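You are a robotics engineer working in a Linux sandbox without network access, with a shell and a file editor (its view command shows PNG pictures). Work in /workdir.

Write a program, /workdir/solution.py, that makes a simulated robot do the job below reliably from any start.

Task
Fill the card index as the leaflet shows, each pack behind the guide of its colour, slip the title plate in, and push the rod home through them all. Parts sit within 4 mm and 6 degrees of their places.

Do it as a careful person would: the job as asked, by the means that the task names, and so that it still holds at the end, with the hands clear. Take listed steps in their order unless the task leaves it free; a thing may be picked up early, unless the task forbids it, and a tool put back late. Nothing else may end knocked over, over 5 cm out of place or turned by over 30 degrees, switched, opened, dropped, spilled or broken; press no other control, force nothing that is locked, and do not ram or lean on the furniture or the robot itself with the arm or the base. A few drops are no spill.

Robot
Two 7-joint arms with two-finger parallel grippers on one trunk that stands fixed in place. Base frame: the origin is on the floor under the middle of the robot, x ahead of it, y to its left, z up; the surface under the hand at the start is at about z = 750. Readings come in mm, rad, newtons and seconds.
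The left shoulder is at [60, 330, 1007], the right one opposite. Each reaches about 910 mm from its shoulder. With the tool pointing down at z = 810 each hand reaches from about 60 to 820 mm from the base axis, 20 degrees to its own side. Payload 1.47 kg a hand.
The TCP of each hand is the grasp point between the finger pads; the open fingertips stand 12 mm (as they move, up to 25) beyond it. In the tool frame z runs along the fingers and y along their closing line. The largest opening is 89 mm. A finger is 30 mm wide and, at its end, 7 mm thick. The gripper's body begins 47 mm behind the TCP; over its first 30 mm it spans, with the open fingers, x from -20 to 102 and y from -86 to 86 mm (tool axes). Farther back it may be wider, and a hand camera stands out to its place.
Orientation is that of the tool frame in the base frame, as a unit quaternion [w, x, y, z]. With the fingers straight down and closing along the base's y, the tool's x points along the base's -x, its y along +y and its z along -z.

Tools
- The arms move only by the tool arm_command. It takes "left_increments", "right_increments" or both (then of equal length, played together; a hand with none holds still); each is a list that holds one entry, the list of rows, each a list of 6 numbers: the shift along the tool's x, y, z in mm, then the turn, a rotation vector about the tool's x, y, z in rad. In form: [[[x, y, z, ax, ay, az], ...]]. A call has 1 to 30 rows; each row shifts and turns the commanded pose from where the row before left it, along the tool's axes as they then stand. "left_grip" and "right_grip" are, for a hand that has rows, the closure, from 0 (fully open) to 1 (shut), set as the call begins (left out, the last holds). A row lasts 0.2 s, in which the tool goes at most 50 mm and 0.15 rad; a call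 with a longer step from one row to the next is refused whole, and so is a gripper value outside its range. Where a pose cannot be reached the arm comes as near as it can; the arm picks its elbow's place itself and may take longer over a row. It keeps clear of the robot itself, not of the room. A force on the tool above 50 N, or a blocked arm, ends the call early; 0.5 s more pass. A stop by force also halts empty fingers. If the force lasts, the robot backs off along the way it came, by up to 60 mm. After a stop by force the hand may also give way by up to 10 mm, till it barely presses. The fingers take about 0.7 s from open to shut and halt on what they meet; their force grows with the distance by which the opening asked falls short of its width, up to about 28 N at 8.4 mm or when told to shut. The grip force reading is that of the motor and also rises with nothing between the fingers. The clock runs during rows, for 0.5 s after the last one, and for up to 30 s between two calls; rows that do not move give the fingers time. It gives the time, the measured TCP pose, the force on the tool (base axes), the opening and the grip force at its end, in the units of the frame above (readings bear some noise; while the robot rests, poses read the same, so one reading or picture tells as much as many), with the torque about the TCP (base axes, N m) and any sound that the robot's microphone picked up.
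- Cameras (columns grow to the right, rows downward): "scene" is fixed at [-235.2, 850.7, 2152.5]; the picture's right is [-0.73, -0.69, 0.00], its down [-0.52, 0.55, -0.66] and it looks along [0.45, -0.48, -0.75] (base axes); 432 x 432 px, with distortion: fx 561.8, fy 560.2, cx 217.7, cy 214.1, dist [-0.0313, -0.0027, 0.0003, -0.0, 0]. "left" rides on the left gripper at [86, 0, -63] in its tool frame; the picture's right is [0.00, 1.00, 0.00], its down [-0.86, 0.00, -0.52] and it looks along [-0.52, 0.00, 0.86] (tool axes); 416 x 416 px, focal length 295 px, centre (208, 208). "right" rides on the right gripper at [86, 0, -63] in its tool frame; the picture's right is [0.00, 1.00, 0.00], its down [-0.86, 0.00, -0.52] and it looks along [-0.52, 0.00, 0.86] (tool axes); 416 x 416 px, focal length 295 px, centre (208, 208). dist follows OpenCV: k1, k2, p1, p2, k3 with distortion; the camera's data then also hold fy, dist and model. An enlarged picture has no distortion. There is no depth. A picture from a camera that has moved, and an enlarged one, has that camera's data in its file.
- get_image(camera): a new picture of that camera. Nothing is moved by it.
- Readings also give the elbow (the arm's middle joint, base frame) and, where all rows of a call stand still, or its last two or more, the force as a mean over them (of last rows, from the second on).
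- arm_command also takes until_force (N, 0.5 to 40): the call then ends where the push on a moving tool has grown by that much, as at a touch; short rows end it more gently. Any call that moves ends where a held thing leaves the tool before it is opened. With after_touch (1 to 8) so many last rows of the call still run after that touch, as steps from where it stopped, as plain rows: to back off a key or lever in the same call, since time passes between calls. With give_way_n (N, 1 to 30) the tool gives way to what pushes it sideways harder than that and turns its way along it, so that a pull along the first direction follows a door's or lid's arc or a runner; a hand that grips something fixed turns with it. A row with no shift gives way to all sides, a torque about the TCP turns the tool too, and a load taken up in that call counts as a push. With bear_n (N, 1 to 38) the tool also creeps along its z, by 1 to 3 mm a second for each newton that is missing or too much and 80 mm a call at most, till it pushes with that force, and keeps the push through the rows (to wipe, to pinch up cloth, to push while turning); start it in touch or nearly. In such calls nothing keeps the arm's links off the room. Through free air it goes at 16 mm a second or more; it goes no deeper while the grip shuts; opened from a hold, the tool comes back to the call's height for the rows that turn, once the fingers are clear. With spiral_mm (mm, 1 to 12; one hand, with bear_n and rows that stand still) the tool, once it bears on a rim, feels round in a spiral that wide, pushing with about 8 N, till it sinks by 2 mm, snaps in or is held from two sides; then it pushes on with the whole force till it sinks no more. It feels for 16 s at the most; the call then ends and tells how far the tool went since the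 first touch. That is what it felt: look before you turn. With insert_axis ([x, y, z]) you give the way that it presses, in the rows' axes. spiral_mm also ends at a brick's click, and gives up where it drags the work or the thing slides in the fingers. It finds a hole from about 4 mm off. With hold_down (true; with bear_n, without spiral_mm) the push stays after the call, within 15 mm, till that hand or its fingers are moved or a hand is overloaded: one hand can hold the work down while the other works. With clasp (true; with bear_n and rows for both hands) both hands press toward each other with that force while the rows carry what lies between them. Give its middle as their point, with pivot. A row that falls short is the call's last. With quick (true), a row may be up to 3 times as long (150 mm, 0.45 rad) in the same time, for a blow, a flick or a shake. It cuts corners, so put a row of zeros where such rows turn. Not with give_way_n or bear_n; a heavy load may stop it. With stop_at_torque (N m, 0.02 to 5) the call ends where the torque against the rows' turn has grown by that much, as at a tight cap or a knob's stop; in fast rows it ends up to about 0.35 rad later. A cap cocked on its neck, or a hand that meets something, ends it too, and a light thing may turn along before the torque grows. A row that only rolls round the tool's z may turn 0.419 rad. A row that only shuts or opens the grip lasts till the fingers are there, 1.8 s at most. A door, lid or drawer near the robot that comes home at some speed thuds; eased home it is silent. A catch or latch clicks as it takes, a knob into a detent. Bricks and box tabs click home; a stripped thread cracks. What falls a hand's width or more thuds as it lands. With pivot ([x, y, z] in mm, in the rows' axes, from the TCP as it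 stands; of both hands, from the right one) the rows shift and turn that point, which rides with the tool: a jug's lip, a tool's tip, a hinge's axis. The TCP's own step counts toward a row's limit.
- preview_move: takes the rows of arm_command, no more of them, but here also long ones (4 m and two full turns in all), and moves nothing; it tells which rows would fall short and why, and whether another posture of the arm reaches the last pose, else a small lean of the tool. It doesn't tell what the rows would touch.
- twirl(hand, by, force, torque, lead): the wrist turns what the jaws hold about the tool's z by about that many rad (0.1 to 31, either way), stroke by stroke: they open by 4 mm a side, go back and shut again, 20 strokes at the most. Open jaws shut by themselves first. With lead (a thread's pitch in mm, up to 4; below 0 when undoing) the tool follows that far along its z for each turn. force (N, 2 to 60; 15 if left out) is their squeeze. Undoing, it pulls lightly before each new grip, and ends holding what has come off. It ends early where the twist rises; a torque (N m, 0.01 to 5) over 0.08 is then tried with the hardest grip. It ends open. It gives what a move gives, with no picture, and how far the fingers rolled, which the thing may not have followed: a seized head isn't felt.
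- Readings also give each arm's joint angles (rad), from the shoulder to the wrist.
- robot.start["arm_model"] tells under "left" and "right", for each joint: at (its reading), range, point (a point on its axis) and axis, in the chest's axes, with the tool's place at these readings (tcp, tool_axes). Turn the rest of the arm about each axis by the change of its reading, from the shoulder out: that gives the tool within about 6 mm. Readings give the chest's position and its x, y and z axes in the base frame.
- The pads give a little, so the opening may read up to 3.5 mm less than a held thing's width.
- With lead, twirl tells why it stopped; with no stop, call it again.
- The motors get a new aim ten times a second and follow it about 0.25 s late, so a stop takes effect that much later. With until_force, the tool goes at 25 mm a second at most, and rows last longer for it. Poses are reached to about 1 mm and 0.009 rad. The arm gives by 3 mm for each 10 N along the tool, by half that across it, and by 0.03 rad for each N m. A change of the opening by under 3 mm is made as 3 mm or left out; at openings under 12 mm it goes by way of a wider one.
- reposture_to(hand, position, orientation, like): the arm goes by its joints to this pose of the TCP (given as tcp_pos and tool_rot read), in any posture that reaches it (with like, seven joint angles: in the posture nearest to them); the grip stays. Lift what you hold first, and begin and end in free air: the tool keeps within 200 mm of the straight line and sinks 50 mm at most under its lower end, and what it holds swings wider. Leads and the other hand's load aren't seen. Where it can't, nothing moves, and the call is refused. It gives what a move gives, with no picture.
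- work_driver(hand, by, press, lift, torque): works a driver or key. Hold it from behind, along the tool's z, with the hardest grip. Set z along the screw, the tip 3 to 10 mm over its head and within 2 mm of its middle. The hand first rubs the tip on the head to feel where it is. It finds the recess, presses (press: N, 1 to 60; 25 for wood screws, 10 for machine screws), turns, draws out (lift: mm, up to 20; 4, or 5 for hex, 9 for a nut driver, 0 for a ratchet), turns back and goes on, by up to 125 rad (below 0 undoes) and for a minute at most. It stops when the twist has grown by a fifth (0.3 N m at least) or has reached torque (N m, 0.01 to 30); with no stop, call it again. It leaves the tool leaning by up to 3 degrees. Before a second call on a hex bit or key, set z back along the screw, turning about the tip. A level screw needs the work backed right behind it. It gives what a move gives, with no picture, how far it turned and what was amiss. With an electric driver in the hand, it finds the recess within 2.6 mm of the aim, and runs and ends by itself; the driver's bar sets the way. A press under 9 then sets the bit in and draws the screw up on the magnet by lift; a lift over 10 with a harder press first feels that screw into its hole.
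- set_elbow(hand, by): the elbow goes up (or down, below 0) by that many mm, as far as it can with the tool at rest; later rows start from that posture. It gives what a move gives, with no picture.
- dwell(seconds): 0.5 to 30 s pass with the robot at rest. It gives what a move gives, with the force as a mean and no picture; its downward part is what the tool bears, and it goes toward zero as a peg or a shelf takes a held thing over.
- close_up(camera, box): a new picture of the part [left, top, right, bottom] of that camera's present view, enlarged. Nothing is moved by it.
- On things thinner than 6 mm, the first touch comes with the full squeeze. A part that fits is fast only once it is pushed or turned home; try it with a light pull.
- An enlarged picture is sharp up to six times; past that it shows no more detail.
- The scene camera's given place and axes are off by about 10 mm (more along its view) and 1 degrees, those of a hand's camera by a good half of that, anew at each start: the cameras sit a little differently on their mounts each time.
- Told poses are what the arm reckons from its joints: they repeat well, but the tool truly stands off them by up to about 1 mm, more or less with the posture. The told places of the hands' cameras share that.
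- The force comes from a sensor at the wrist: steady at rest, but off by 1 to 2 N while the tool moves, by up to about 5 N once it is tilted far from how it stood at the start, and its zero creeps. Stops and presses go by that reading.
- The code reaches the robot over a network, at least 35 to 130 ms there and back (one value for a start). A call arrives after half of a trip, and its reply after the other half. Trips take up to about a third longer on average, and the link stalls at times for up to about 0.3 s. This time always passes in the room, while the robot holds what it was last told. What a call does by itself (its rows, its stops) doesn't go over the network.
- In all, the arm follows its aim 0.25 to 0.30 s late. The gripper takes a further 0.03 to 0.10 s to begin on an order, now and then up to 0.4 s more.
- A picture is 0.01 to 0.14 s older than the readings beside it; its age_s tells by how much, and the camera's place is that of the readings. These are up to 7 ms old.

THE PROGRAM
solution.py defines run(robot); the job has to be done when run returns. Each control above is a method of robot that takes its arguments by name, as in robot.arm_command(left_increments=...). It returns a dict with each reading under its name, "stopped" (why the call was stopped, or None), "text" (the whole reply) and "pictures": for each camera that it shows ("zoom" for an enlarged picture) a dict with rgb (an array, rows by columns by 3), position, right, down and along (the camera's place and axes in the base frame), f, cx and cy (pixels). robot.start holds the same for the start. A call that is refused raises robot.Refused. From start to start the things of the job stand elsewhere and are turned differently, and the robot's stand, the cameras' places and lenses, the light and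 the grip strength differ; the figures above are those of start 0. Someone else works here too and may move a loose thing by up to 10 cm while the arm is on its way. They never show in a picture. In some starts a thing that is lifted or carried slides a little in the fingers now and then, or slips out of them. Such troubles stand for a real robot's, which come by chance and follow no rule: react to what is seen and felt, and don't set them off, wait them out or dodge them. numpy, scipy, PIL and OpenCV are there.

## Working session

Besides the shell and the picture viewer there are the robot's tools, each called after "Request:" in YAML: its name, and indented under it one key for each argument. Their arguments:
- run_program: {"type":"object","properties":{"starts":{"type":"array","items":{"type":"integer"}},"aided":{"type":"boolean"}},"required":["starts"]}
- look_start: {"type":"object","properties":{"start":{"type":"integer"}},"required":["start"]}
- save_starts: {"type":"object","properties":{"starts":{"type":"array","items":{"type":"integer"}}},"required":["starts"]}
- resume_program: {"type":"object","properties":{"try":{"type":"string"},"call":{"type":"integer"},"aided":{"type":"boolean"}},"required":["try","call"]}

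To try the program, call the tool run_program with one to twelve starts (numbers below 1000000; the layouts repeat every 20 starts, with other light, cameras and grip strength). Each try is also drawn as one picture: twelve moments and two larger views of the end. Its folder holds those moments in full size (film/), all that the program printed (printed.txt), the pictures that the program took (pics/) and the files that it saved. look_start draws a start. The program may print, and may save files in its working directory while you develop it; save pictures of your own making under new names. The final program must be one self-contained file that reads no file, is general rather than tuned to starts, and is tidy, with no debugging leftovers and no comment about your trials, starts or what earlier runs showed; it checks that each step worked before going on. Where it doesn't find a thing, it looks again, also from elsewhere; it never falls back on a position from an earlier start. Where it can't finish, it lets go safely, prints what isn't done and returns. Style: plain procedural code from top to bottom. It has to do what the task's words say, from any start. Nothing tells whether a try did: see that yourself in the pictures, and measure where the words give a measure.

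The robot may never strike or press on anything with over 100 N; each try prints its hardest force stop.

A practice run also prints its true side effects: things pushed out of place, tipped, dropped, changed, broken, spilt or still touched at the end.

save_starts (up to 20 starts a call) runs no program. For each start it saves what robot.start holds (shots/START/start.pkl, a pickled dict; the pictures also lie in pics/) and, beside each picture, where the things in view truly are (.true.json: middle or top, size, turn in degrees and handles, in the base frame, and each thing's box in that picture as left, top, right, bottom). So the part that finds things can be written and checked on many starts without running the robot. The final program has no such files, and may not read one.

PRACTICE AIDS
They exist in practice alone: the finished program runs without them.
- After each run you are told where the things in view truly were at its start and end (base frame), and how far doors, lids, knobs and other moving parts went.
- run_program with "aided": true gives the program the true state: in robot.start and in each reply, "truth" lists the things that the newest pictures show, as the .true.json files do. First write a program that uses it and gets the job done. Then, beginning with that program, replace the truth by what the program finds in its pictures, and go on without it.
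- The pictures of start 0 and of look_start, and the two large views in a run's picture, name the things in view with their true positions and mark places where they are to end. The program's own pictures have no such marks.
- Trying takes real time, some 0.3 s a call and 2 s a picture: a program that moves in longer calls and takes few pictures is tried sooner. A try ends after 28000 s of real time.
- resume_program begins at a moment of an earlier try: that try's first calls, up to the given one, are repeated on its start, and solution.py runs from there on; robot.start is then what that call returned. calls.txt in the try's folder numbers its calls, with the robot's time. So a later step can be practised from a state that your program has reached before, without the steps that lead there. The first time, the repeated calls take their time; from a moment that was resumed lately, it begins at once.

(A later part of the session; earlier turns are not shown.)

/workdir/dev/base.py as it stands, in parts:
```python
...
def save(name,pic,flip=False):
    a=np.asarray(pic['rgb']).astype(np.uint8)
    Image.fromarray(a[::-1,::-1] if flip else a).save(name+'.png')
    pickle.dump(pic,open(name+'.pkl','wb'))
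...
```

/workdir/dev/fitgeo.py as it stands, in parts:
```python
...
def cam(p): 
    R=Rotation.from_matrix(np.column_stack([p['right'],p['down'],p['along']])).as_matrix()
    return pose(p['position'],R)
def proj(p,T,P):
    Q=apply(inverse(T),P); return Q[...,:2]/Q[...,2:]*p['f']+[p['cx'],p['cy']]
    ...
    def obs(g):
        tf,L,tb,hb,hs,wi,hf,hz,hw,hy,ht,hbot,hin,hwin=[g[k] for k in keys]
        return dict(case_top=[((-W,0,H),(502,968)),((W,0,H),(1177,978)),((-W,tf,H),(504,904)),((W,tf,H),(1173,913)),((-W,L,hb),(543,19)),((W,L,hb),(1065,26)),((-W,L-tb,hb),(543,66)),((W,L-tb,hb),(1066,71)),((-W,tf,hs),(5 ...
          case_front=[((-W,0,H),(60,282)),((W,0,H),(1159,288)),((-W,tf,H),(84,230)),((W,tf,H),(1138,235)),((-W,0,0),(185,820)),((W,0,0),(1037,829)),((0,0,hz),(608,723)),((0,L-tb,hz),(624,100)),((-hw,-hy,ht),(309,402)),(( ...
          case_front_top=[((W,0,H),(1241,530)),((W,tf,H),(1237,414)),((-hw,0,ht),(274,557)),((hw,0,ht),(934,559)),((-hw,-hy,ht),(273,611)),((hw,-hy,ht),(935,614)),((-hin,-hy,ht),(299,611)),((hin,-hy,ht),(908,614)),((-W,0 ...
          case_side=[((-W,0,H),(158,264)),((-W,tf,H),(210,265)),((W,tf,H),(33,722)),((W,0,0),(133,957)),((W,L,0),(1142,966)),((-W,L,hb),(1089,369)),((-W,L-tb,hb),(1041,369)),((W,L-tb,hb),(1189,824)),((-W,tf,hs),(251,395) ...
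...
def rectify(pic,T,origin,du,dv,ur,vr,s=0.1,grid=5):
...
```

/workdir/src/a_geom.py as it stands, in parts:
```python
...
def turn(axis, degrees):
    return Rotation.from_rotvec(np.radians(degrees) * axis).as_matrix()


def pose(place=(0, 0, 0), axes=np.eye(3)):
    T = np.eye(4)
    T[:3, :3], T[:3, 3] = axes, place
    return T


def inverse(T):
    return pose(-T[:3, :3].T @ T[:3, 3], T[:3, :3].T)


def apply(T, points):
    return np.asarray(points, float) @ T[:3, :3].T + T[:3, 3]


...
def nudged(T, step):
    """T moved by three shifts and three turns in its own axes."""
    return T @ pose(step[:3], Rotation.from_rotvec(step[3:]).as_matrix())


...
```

View /workdir/v/a.png

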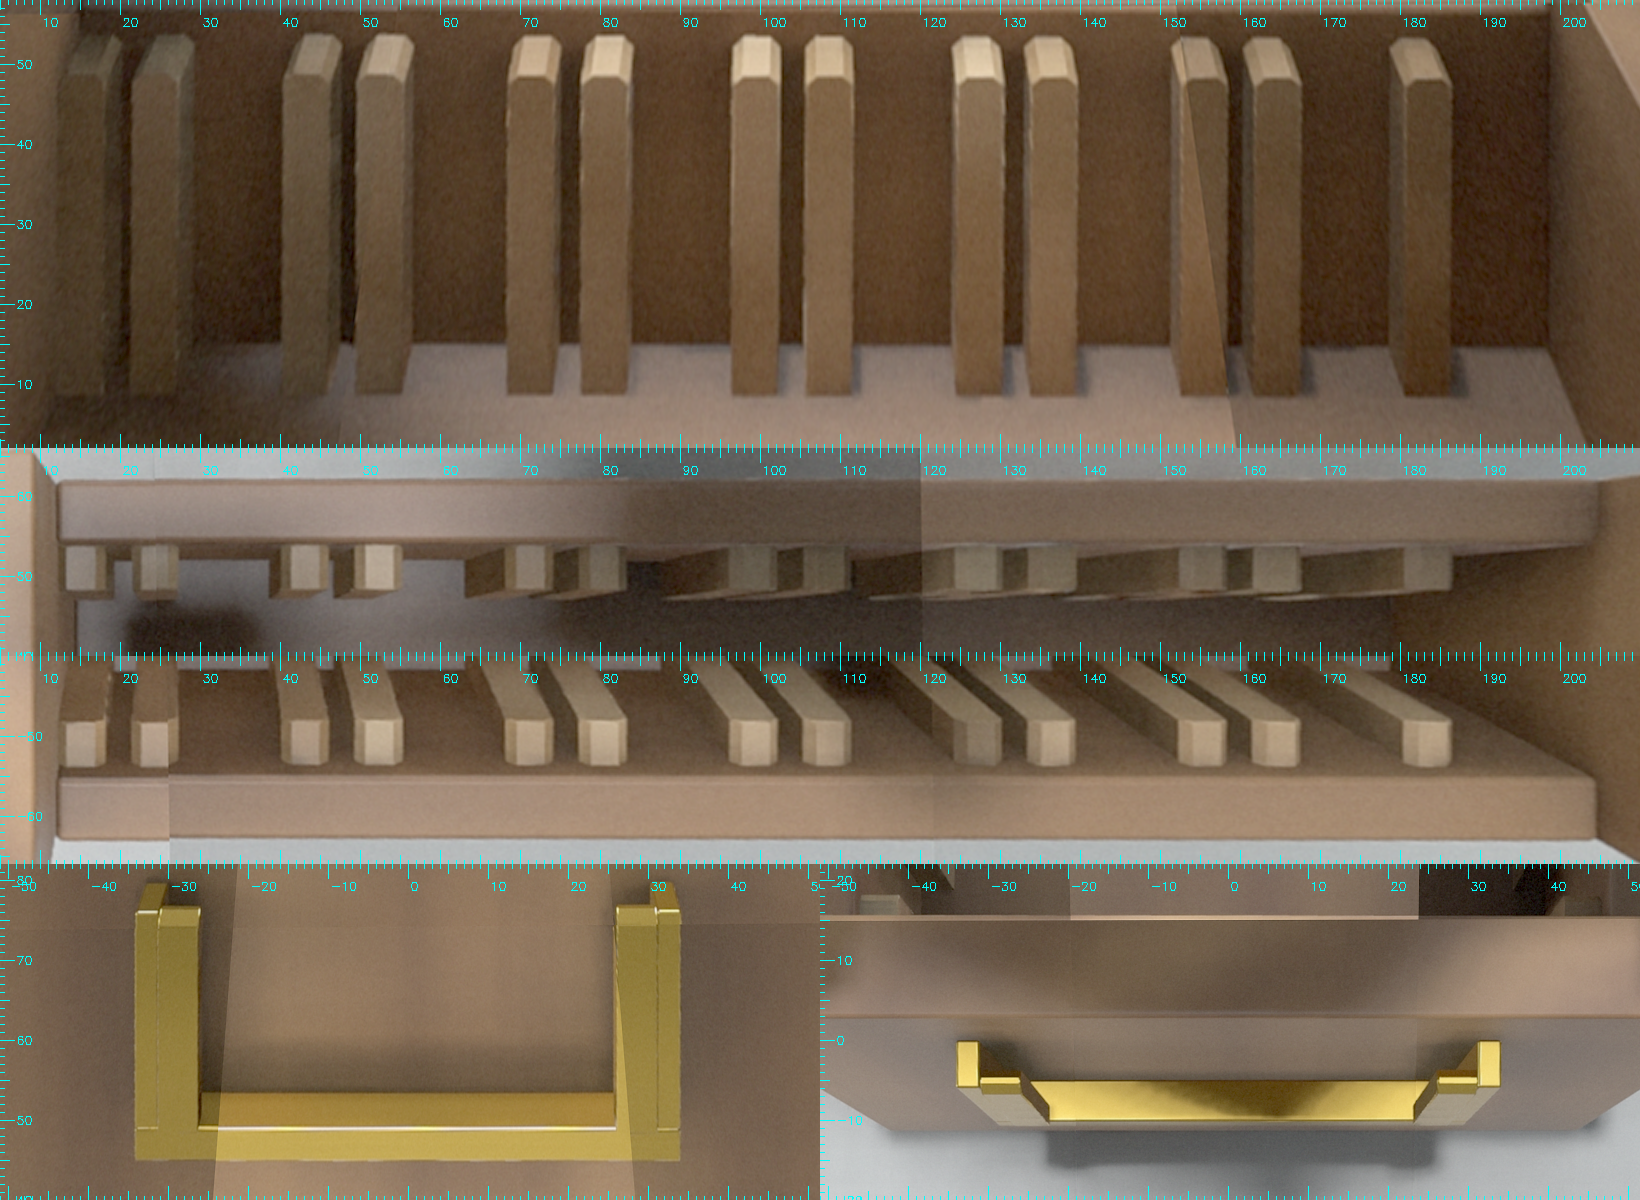

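```bash
cd /workdir && cat > dev/t2.py <<'EOF'
from fitgeo import *
seen={}
for s in (3,6):
    for d in pickle.load(open(f'/workdir/runs/011_start{s}/data.pkl','rb')):
        for t in d['truth']: seen[(s,t['name'])]=t
for k,t in seen.items():
    if k[1] not in ('index case','index pack','tab guide','back stop','title plate'): print(k,t)
P=lambda n:pickle.load(open(f'/workdir/runs/006_start16/{n}.pkl','rb'))
def solve(B,keys,obs):
    names=list(obs(keys)); pics={n:P(n) for n in names}
    def res(x):
        g=dict(zip(keys,x[6*len(names):])); r=[]
        for i,n in enumerate(names):
            T=nudged(cam(pics[n]),x[6*i:6*i+6])
            for Q,u in obs(g)[n]: r+=list(proj(pics[n],T,apply(B,Q))-(1248-np.array(u)-0.5))
            r+=list(x[6*i:6*i+6]/np.array([5,5,5,.01,.01,.01])*0.5)
        return np.r_[r,(x[6*len(names):]-list(keys.values()))*0.01]
    s=least_squares(res,np.r_[np.zeros(6*len(names)),list(keys.values())],loss='soft_l1')
    print({k:float(v) for k,v in zip(keys,s.x[6*len(names):].round(2))}); print(np.abs(s.fun).max(),s.fun.std()); print(s.x[:6*len(names)].reshape(-1,6).round(3))
    return {n:inverse(B)@nudged(cam(pics[n]),s.x[6*i:6*i+6]) for i,n in enumerate(names)}
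w=52.5
T=solve(pose([423,-250,750],turn(Z,4)),dict(hg=84,sw=58,sl=112,sh=26,hp=48,pw=30),lambda g:dict(
  sorter_top=[((w,64,g['hg']),(376,393)),((-w,64,g['hg']),(360,838)),((w,-96,g['hg']),(1052,392)),((-w,-96,g['hg']),(1081,840)),((w,32,g['hg']),(511,393)),((-w,32,g['hg']),(504,839)),((g['sw'],g['sl'],g['sh']),(242,450)),((-g['sw'],g['sl'],g['sh']),(219,859)),((-g['sw'],-g['sl'],g['sh']),(1074,861)),((g['pw'],96,g['hp']),(283,525)),((-g['pw'],96,g['hp']),(271,749))],
  sorter_end=[((w,64,g['hg']),(384,610)),((-w,64,g['hg']),(831,738)),((w,-96,g['hg']),(626,238)),((-w,-96,g['hg']),(967,304)),((w,32,g['hg']),(446,517)),((-w,32,g['hg']),(868,626)),((g['sw'],g['sl'],g['sh']),(305,916)),((-g['sw'],g['sl'],g['sh']),(767,1082)),((g['sw'],g['sl'],0),(328,961)),((-g['sw'],g['sl'],0),(758,1119)),((-g['sw'],-g['sl'],g['sh']),(956,426)),((g['pw'],96,g['hp']),(433,838)),((-g['pw'],96,g['hp']),(678,915))]))
ims=[rectify(P('sorter_end'),T['sorter_end'],(0,y+1.2,0),(1,0,0),(0,0,1),(-58,58),(76,108),0.15) for y in (64,32,0,-32,-64,-96)]
T2=solve(pose([522.5,398.5,750],turn(Z,4)),dict(sw=58,sl=108,sh=26,t=6),lambda g:dict(
  rack_side=[((w,90+g['t'],82),(266,392)),((w,90-g['t'],82),(309,392)),((-w,90+g['t'],82),(151,685)),((-w,90-g['t'],82),(206,684)),((w,-90-g['t'],82),(991,395)),((-w,-90-g['t'],82),(1102,688)),((-w,-90+g['t'],82),(1045,688)),((-g['sw'],g['sl'],g['sh']),(152,868)),((-g['sw'],-g['sl'],g['sh']),(1101,872)),((-g['sw'],g['sl'],0),(177,925)),((-g['sw'],-g['sl'],0),(1075,933)),((g['sw'],0,g['sh']),(628,541)),((-w,90+g['t'],8),(232,890))]))
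T3=solve(pose([703,-324,750],turn(Z,16)),dict(cl=96,cw=15,y0=10,hb=5),lambda g:dict(
  rod_side=[((0,117.5,20),(154,627)),((0,-117.5,20),(1156,624)),((-g['cw'],g['y0']+g['cl'],0),(247,729)),((-g['cw'],g['y0']-g['cl'],0),(1001,728)),((-g['cw'],g['y0']+g['cl'],g['hb']),(246,716)),((-g['cw'],g['y0']-g['cl'],g['hb']),(1001,714))]))
r=rectify(P('rod_side'),T3['rod_side'],(0,0,20),(0,1,0),(0.707,0,0.707),(-120,122),(-30,20),0.15)
top=np.vstack([np.hstack(ims[i:i+2]) for i in (0,2,4)])
W=max(top.shape[1],r.shape[1])
Image.fromarray(np.vstack([np.pad(a,((0,0),(0,W-a.shape[1]),(0,0))) for a in (top,r)])).save('/workdir/v/a.png')
EOF
cd dev && python3 t2.py
```

```text
(3, 'brass rod') {'name': 'brass rod', 'centre': [636.0, -342.0, 770.0], 'size': [18.0, 235.0, 18.0], 'yaw': -12.0, 'tilt': 15, 'foot_top_z': [759.0, 781.0]}
(6, 'brass rod') {'name': 'brass rod', 'centre': [570.0, -279.0, 770.0], 'size': [18.0, 235.0, 18.0], 'yaw': -16.0, 'tilt': 15, 'foot_top_z': [759.0, 781.0]}
{'hg': 85.46, 'sw': 57.99, 'sl': 115.92, 'sh': 25.91, 'hp': 49.0, 'pw': 29.78}
3.006213315382695 0.8438509801121872
[[ 2.8860e+00 -2.4600e-01 -1.1097e+01 -4.0000e-03  1.2000e-02  4.0000e-03]
 [ 2.8910e+00  1.9850e+00 -1.1996e+01  1.0000e-03  1.2000e-02  7.0000e-03]]
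{'sw': 58.29, 'sl': 109.97, 'sh': 25.56, 't': 5.72}
2.7289917736297866 1.0274619752102099
[[ 9.920e-01  3.110e-01 -9.004e+00 -5.000e-03  1.000e-02 -7.000e-03]]
{'cl': 89.19, 'cw': 14.48, 'y0': 7.19, 'hb': 4.65}
2.1963910917554585 0.8850960581148278
[[ 5.307e+00 -9.670e-01 -6.658e+00 -6.000e-03  8.000e-03  3.000e-03]]
```

View /workdir/v/a.png

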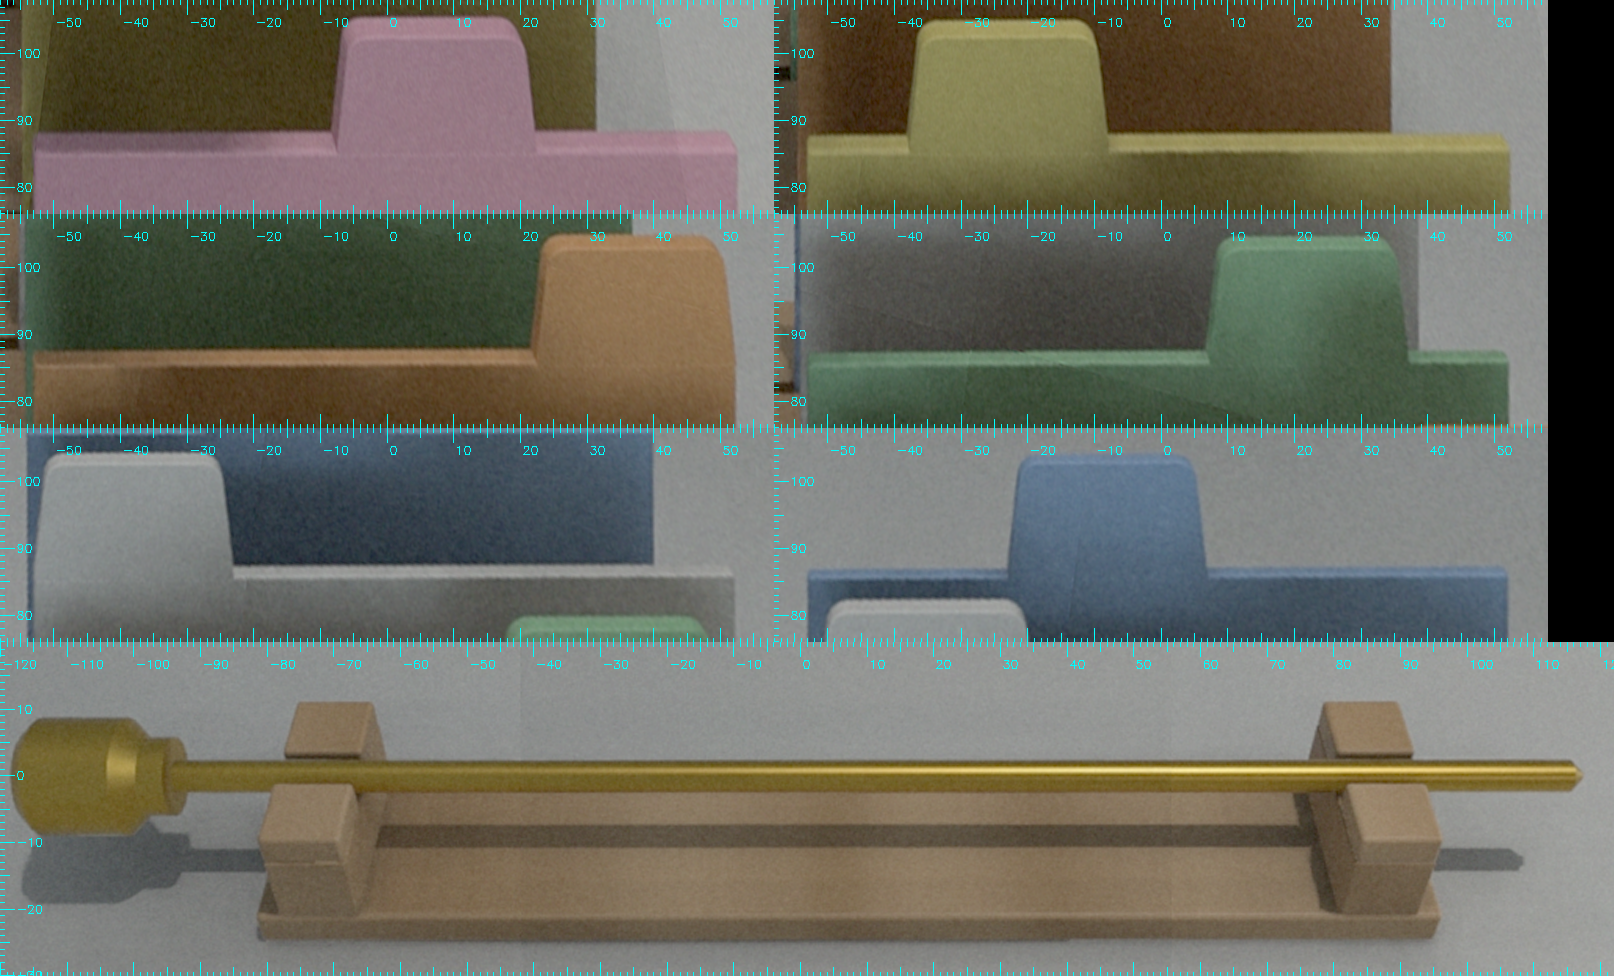

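```bash
cd /workdir && ls && cat dev/base.py && cat src/a_geom.py && ls runs
```

```text
dev
pics
runs
shots
solution.py
src
start0
v
import numpy as np, cv2, pickle, os, time
from scipy.spatial.transform import Rotation as Rot
from PIL import Image

S = {}
def upd(r):
    S['r'] = r
    for h in ('left','right'):
        if h+'_tcp_pos' in r:
            S[h] = (np.array(r[h+'_tcp_pos'],float), qmat(r[h+'_tool_rot']))
    return r
def qmat(q): return Rot.from_quat([q[1],q[2],q[3],q[0]]).as_matrix()
def matq(R):
    q = Rot.from_matrix(R).as_quat(); return [float(q[3]),float(q[0]),float(q[1]),float(q[2])]
def Rz(a): return Rot.from_euler('z',a,degrees=True).as_matrix()
def Ry(a): return Rot.from_euler('y',a,degrees=True).as_matrix()
def Rx(a): return Rot.from_euler('x',a,degrees=True).as_matrix()
DOWN = np.diag([-1.,1,-1])
def rows_to(p0,R0,p1,R1,step=45,ang=0.14):
    rv = Rot.from_matrix(R0.T@R1).as_rotvec()
    n = max(1,int(np.ceil(max(np.linalg.norm(p1-p0)/step, np.linalg.norm(rv)/ang))))
    rows=[]; R=R0
    for i in range(n):
        rows.append([*map(float,R.T@(p1-p0)/n),*map(float,rv/n)])
        R = R@Rot.from_rotvec(rv/n).as_matrix()
    return rows
def move(robot,h,p,R,grip=None,step=45,**kw):
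    p0,R0 = S[h]
    rows = rows_to(p0,R0,np.array(p,float),R,step)
    for i in range(0,len(rows),30):
        a={h+'_increments':[rows[i:i+30]]}
        if grip is not None: a[h+'_grip']=grip
        r=upd(robot.arm_command(**a,**kw))
    return r
CAM_P=np.array([86.,0,-63]); 
CAM_R=np.array([[0,1,0],[-0.856,0,-0.517],[-0.517,0,0.856]]).T
def cam_pose(target,dist,az,el):
    """tool pose whose camera looks at target; az = heading of view, el = downward angle"""
    al=np.array([np.cos(np.radians(el))*np.cos(np.radians(az)),np.cos(np.radians(el))*np.sin(np.radians(az)),-np.sin(np.radians(el))])
    right=np.array([-np.sin(np.radians(az)),np.cos(np.radians(az)),0])
    down=np.cross(al,right)
    C=np.column_stack([right,down,al])
    R=C@CAM_R.T
    R=Rot.from_matrix(R).as_matrix()
    return np.array(target)-dist*al-R@CAM_P,R
def save(name,pic,flip=False):
    a=np.asarray(pic['rgb']).astype(np.uint8)
    Image.fromarray(a[::-1,::-1] if flip else a).save(name+'.png')
    pickle.dump(pic,open(name+'.pkl','wb'))
def big(robot,cam,name,box=(0,0,416,416),n=2,flip=True):
    """tile n x n close-ups into one large picture"""
    l,t,r_,b=box; w=(r_-l)/n; hh=(b-t)/n
    tiles=[]
    for j in range(n):
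        row=[]
        for i in range(n):
            r=robot.close_up(camera=cam,box=[l+i*w,t+j*hh,l+(i+1)*w,t+(j+1)*hh])
            row.append(r['pictures']['zoom'])
        tiles.append(row)
    pic=dict(tiles[0][0]); pic['rgb']=np.vstack([np.hstack([p['rgb'] for p in row]) for row in tiles])
    pic['tiles']=[[{k:v for k,v in p.items() if k!='rgb'} for p in row] for row in tiles]
    pic['tool']=S.get(cam)
    save(name,pic,flip)
    return pic
def truth(r,name): return [t for t in r['truth'] if t['name']==name]

ARM={}
def init_arm(st):
    for h in ('left','right'):
        m=st['arm_model'][h]; C=np.array(st['chest axes']).T; c=np.array(st['chest position'])
        ARM[h]=dict(at=np.array(m['at']),rng=np.array(m['range']),pt=np.array(m['point'])@C.T+c,
                    ax=np.array([a/np.linalg.norm(a) for a in np.array(m['axis'])])@C.T,tcp=C@np.array(m['tcp'])+c,R=C@np.array(m['tool_axes']).T)
def rod_(a,t):
    K=np.array([[0,-a[2],a[1]],[a[2],0,-a[0]],[-a[1],a[0],0]]); return np.eye(3)+np.sin(t)*K+(1-np.cos(t))*K@K
def fk(h,q):
    m=ARM[h]; R=np.eye(3); t=np.zeros(3); pts=[]; axs=[]
    for i in range(7):
        pts.append(R@m['pt'][i]+t); axs.append(R@m['ax'][i])
        Q=rod_(m['ax'][i],q[i]-m['at'][i]); t=t+R@(m['pt'][i]-Q@m['pt'][i]); R=R@Q
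    return R@m['tcp']+t,R@m['R'],np.array(pts),np.array(axs)
def ik(h,p,R,q0,j3=0.0):
    q=np.array(q0,float); m=ARM[h]; q[2]=j3; idx=[0,1,3,4,5,6]
    for it in range(80):
        pp,RR,pts,axs=fk(h,q)
        e=np.r_[(p-pp)/300,Rot.from_matrix(R@RR.T).as_rotvec()]
        if np.abs(e).max()<1e-4: break
        J=np.vstack([np.cross(axs,pp-pts).T/300,axs.T])[:,idx]
        d=J.T@np.linalg.solve(J@J.T+1e-3*np.eye(6),e)
        q[idx]+=d*min(1,0.4/np.abs(d).max())
        q[6]=(q[6]+np.pi)%(2*np.pi)-np.pi
        q[:6]=np.clip(q[:6],m['rng'][:6,0],m['rng'][:6,1])
    return q,np.abs(e).max()
def tool(az,tilt=0):
    """camera heading az; tilt>0 leans the fingers toward the side the camera looks to"""
    return Rz(az)@Ry(-tilt)@DOWN
def repost(robot,h,p,R,j3=0.0):
    q,e=ik(h,np.array(p,float),R,[0.5,0,0,1.5,0,1.3,0],j3)
    r=upd(robot.reposture_to(hand=h,position=[float(x) for x in p],orientation=matq(R),like=[float(x) for x in q]))
    print('repost',h,np.round(p,1),'plan',q.round(2),round(e,4),'got',r[h+'_joint angles'],r[h+'_tcp_pos'],r['time_s'],r['stopped'])
    return r
def show(r,h,tag=''):
    print(tag,r['time_s'],r[h+'_tcp_pos'],r[h+'_tool_rot'],'F',r[h+'_ft_force'],'w',r[h+'_grip_width'],r[h+'_gripper_force'],'q',r[h+'_joint angles'],r['stopped'])
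import cv2
import numpy as np
from scipy.optimize import least_squares, linear_sum_assignment
from scipy.spatial.transform import Rotation

# ---------------------------------------------------------------- poses

X, Y, Z = np.eye(3)


def turn(axis, degrees):
    return Rotation.from_rotvec(np.radians(degrees) * axis).as_matrix()


def pose(place=(0, 0, 0), axes=np.eye(3)):
    T = np.eye(4)
    T[:3, :3], T[:3, 3] = axes, place
    return T


def inverse(T):
    return pose(-T[:3, :3].T @ T[:3, 3], T[:3, :3].T)


def apply(T, points):
    return np.asarray(points, float) @ T[:3, :3].T + T[:3, 3]


def shifted(T, by):
    return pose(T[:3, 3] + by, T[:3, :3])


def nudged(T, step):
    """T moved by three shifts and three turns in its own axes."""
    return T @ pose(step[:3], Rotation.from_rotvec(step[3:]).as_matrix())


def between(A, B):
    """The step that nudges A to B."""
    D = inverse(A) @ B
    return np.r_[D[:3, 3], Rotation.from_matrix(D[:3, :3]).as_rotvec()]


def apart(A, B):
    """Distance (mm) and angle (degrees) between two poses."""
    step = between(A, B)
    return np.linalg.norm(step[:3]), np.degrees(np.linalg.norm(step[3:]))


def yaw_of(T):
    return np.degrees(np.arctan2(T[1, 0], T[0, 0]))


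def wrap(degrees):
    return (degrees + 180) % 360 - 180


def spread(x, y, z, about_x, about_y, about_z):
    """An uncertainty in mm and degrees along a thing's own axes."""
    return np.r_[x, y, z, np.radians([about_x, about_y, about_z])]
002_start9
003_start6
004_start6
005_start10
006_start16
007_start16
008_start16
009_start16
010_start16
011_start3
011_start6
```

View /workdir/start0/pics/000_scene.png

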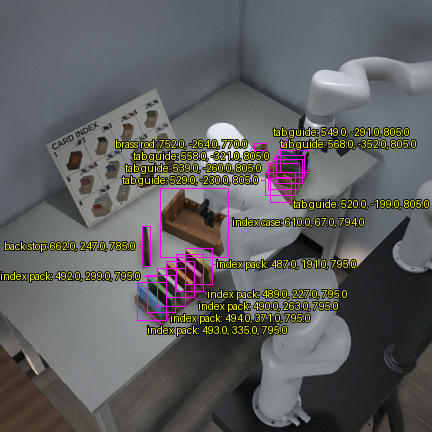

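```bash
cd /workdir && ls runs/005_start10 runs/006_start16 runs/011_start6 dev v | head -100; cat dev/mont.py; cat dev/fitgeo.py; cat shots/0/pics/000_scene.true.json | head -c 3000; sed -n '/^def run/,$p' solution.py
```

```text
dev:
base.py
casecams.pkl
fitgeo.py
mont.py
rect.py
t1.py
t2.py

runs/005_start10:
calls.txt
case_front.pkl
case_front.png
case_front_top.pkl
case_front_top.png
case_side.pkl
case_side.png
case_top.pkl
case_top.png
film
film.png
pics
printed.txt
solution.py

runs/006_start16:
calls.txt
film
film.png
pics
printed.txt
rack_side.pkl
rack_side.png
rack_top.pkl
rack_top.png
rod_side.pkl
rod_side.png
rod_top.pkl
rod_top.png
solution.py
sorter_end.pkl
sorter_end.png
sorter_side.pkl
sorter_side.png
sorter_top.pkl
sorter_top.png
stop.pkl
stop.png

runs/011_start6:
calls.txt
data.pkl
film
film.png
pics
printed.txt
solution.py

v:
a.png
rect.png
scenes0.png
scenes1.png
import sys
from PIL import Image
def mont(files,out='v/a.png',size=600,cols=3):
    rows=(len(files)+cols-1)//cols
    M=Image.new('RGB',(size*min(cols,len(files)),size*rows))
    for i,f in enumerate(files):
        im=Image.open(f).convert('RGB'); s=size/max(im.size)
        M.paste(im.resize((int(im.size[0]*s),int(im.size[1]*s)),Image.LANCZOS),((i%cols)*size,(i//cols)*size))
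    M.save(out)
if __name__=='__main__':
    mont(sys.argv[3:],size=int(sys.argv[1]),cols=int(sys.argv[2]))
# offline tools for measuring the parts' shapes
import sys; sys.path.insert(0,'/workdir/src')
from a_geom import *
import pickle
from PIL import Image
def cam(p): 
    R=Rotation.from_matrix(np.column_stack([p['right'],p['down'],p['along']])).as_matrix()
    return pose(p['position'],R)
def proj(p,T,P):
    Q=apply(inverse(T),P); return Q[...,:2]/Q[...,2:]*p['f']+[p['cx'],p['cy']]
if __name__=='__main__':
    names=['case_top','case_front','case_front_top','case_side']
    pics={n:pickle.load(open(f'/workdir/runs/005_start10/{n}.pkl','rb')) for n in names}
    keys=dict(tf=12,L=214,tb=12,hb=62,hs=56,wi=53.5,hf=6,hz=20,hw=34,hy=6,ht=72,hbot=39,hin=31,hwin=26)
    W=61.5;H=88
    def obs(g):
        tf,L,tb,hb,hs,wi,hf,hz,hw,hy,ht,hbot,hin,hwin=[g[k] for k in keys]
        return dict(case_top=[((-W,0,H),(502,968)),((W,0,H),(1177,978)),((-W,tf,H),(504,904)),((W,tf,H),(1173,913)),((-W,L,hb),(543,19)),((W,L,hb),(1065,26)),((-W,L-tb,hb),(543,66)),((W,L-tb,hb),(1066,71)),((-W,tf,hs),(523,887)),((W,tf,hs),(1095,895)),((W,L-tb,hs),(1054,94)),((wi,L-tb,hs),(1022,93)),((wi,L-tb,hf),(972,188)),((0,L-tb,hz),(782,160))],
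          case_front=[((-W,0,H),(60,282)),((W,0,H),(1159,288)),((-W,tf,H),(84,230)),((W,tf,H),(1138,235)),((-W,0,0),(185,820)),((W,0,0),(1037,829)),((0,0,hz),(608,723)),((0,L-tb,hz),(624,100)),((-hw,-hy,ht),(309,402)),((hw,-hy,ht),(906,405)),((-hw,0,ht),(316,374)),((hw,0,ht),(902,377)),((-hw,-hy,hbot),(335,608)),((hw,-hy,hbot),(880,613))],
          case_front_top=[((W,0,H),(1241,530)),((W,tf,H),(1237,414)),((-hw,0,ht),(274,557)),((hw,0,ht),(934,559)),((-hw,-hy,ht),(273,611)),((hw,-hy,ht),(935,614)),((-hin,-hy,ht),(299,611)),((hin,-hy,ht),(908,614)),((-W,0,0),(192,664)),((W,0,0),(1037,667))],
          case_side=[((-W,0,H),(158,264)),((-W,tf,H),(210,265)),((W,tf,H),(33,722)),((W,0,0),(133,957)),((W,L,0),(1142,966)),((-W,L,hb),(1089,369)),((-W,L-tb,hb),(1041,369)),((W,L-tb,hb),(1189,824)),((-W,tf,hs),(251,395)),((-W,L-tb,hs),(1030,397)),((W,tf,hs),(111,832)),((W,L-tb,hs),(1172,843)),((-wi,L-tb,hf),(990,543)),((0,L-tb,hz),(1046,677)),((0,tf,hz),(228,671))])
    B=pose([594,-15,750],turn(Z,-92))@pose([0,-104,0])
    def res(x):
        g=dict(zip(keys,x[24:])); r=[]
        for i,n in enumerate(names):
            T=nudged(cam(pics[n]),x[6*i:6*i+6])
            for P,u in obs(g)[n]: r+=list(proj(pics[n],T,apply(B,P))-(1248-np.array(u)-0.5))
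        return np.r_[r,(x[24:]-list(keys.values()))*0.01]
    s=least_squares(res,np.r_[np.zeros(24),list(keys.values())],loss='soft_l1')
    print(dict(zip(keys,s.x[24:].round(2)))); print(np.abs(s.fun).max(),s.fun.std()); print(s.x[:24].reshape(4,6).round(4))
    pickle.dump({n:inverse(B)@nudged(cam(pics[n]),s.x[6*i:6*i+6]) for i,n in enumerate(names)},open('/workdir/dev/casecams.pkl','wb'))
def rectify(pic,T,origin,du,dv,ur,vr,s=0.1,grid=5):
    u=np.arange(ur[0],ur[1],s); v=np.arange(vr[1],vr[0],-s)
    P=np.array(origin)+u[None,:,None]*np.array(du)+v[:,None,None]*np.array(dv)
    q=proj(pic,T,P).astype('f4')-0.5
    im=cv2.remap(pic['rgb'],q[...,0]+0.5,q[...,1]+0.5,cv2.INTER_CUBIC)
    im=(255*(im/255.)**0.6).astype('u1').copy()
    for a in range(int(np.ceil(ur[0])),int(ur[1])):
        x=int(round((a-ur[0])/s)); l=14 if a%10==0 else 9 if a%5==0 else 4
        cv2.line(im,(x,0),(x,l),(0,255,255)); cv2.line(im,(x,im.shape[0]-l),(x,im.shape[0]),(0,255,255))
        if a%10==0: cv2.putText(im,str(a),(x+2,26),0,0.4,(0,255,255))
    for a in range(int(np.ceil(vr[0])),int(vr[1])):
        y=int(round((vr[1]-a)/s)); l=14 if a%10==0 else 9 if a%5==0 else 4
        cv2.line(im,(0,y),(l,y),(0,255,255))
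        if a%10==0: cv2.putText(im,str(a),(16,y+4),0,0.4,(0,255,255))
    return im
{"time_s": 0.0, "things": [{"name": "index case", "centre": [610.0, 67.0, 794.0], "size": [123.0, 220.0, 88.0], "yaw": 104.0, "tilt": 0, "foot_top_z": [750.0, 838.0], "box": [160, 188, 228, 257]}, {"name": "index pack", "centre": [492.0, 299.0, 795.0], "size": [105.0, 12.0, 74.0], "yaw": -2.0, "tilt": 0, "foot_top_z": [758.0, 832.0], "box": [157, 268, 185, 306]}, {"name": "tab guide", "centre": [558.0, -321.0, 805.0], "size": [105.0, 2.0, 94.0], "yaw": 17.0, "tilt": 0, "foot_top_z": [758.0, 852.0], "box": [276, 155, 304, 177]}, {"name": "index pack", "centre": [487.0, 191.0, 795.0], "size": [105.0, 12.0, 74.0], "yaw": -2.0, "tilt": 0, "foot_top_z": [758.0, 832.0], "box": [185, 248, 212, 284]}, {"name": "tab guide", "centre": [529.0, -230.0, 805.0], "size": [105.0, 2.0, 94.0], "yaw": 17.0, "tilt": 0, "foot_top_z": [758.0, 852.0], "box": [265, 172, 295, 195]}, {"name": "index pack", "centre": [494.0, 371.0, 795.0], "size": [105.0, 12.0, 74.0], "yaw": -2.0, "tilt": 0, "foot_top_z": [758.0, 832.0], "box": [137, 282, 166, 320]}, {"name": "tab guide", "centre": [568.0, -352.0, 805.0], "size": [105.0, 2.0, 94.0], "yaw": 17.0, "tilt": 0, "foot_top_z": [758.0, 852.0], "box": [280, 150, 309, 172]}, {"name": "index pack", "centre": [489.0, 227.0, 795.0], "size": [105.0, 12.0, 74.0], "yaw": -2.0, "tilt": 0, "foot_top_z": [758.0, 832.0], "box": [176, 254, 203, 291]}, {"name": "tab guide", "centre": [520.0, -199.0, 805.0], "size": [105.0, 2.0, 94.0], "yaw": 17.0, "tilt": 0, "foot_top_z": [758.0, 852.0], "box": [270, 178, 291, 202]}, {"name": "index pack", "centre": [493.0, 335.0, 795.0], "size": [105.0, 12.0, 74.0], "yaw": -2.0, "tilt": 0, "foot_top_z": [758.0, 832.0], "box": [147, 275, 175, 312]}, {"name":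 "tab guide", "centre": [549.0, -291.0, 805.0], "size": [105.0, 2.0, 94.0], "yaw": 17.0, "tilt": 0, "foot_top_z": [758.0, 852.0], "box": [273, 159, 302, 183]}, {"name": "index pack", "centre": [490.0, 263.0, 795.0], "size": [105.0, 12.0, 74.0], "yaw": -2.0, "tilt": 0, "foot_top_z": [758.0, 832.0], "box": [166, 261, 194, 297]}, {"name": "tab guide", "centre": [539.0, -260.0, 805.0], "size": [105.0, 2.0, 94.0], "yaw": 17.0, "tilt": 0, "foot_top_z": [758.0, 852.0], "box": [268, 163, 299, 189]}, {"name": "back stop", "centre": [662.0, 247.0, 785.0], "size": [105.0, 14.0, 70.0], "yaw": -39.0, "tilt": 0, "foot_top_z": [750.0, 820.0], "box": [142, 226, 150, 266]}, {"name": "title plate", "centre": [510.0, -169.0, 778.0], "size": [60.0, 2.0, 40.0], "yaw": 17.0, "tilt": 0, "foot_top_z": [758.0, 798.0]}, {"name": "brass rod", "centre": [752.0, -264.0, 770.0], "size": [18.0, 235.0, 18.0], "yaw": -21.0, "tilt": 15, "foot_top_z": [759.0, 781.0], "box": [254, 143, 267, 150]}]}def run(robot):
    st=robot.start; upd(st); init_arm(st)
    c=truth(st,'index case')[0]; C=np.array(c['centre'])
    repost(robot,'right',[350,-330,1080],tool(180))
    repost(robot,'left',[350,330,1080],tool(180))
    data=[]
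    for h,sg in (('left',1),('right',-1)):
        for az,tilt,d in [(180,0,300),(135,0,300),(90,0,300),(30,0,300),(90,25,280),(180,-25,300),(225,0,300),(270,0,300),(270,-25,300),(330,0,300),(250,-15,260)]:
            p,R=aim(C,d,az,tilt)
            q,e=ik(h,p,R,[0.5,0,0,1.5,0,1.3,0])
            if e>1e-3 or abs(q[6])>3.0 or p[2]<890: print('skip',h,az,tilt,p,e,q[6]); continue
            try: repost(robot,h,p,R)
            except robot.Refused as ex: print(ex); continue
            upd(robot.dwell(seconds=0.7))
            a=robot.get_image(camera=h)['pictures'][h]
            b=robot.close_up(camera=h,box=[70,70,346,346])['pictures']['zoom']
            r=upd(robot.dwell(seconds=0.5))
            t,Rt=S[h]
            print(h,az,tilt,(Rt.T@(a['position']-t)).round(1),(Rt.T@a['along']).round(4),(Rt.T@a['right']).round(4),truth(r,'index case')[0]['centre'])
            data.append(dict(h=h,full=a,zoom=b,tool=S[h],q=r[h+'_joint angles'],truth=r['truth']))
        repost(robot,h,[350,330*sg,1080],tool(180))
    pickle.dump(data,open('data.pkl','wb'))
```

```bash
cd /workdir && python3 dev/mont.py 620 3 runs/005_start10/case_top.png runs/005_start10/case_front.png runs/005_start10/case_side.png runs/006_start16/sorter_top.png runs/006_start16/sorter_side.png runs/006_start16/rack_top.png && cp v/a.png v/b.png && python3 dev/mont.py 620 3 runs/006_start16/rod_top.png runs/006_start16/rod_side.png runs/006_start16/stop.png runs/006_start16/rack_side.png runs/006_start16/sorter_end.png runs/005_start10/case_front_top.png
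```

```text
(no output)
```

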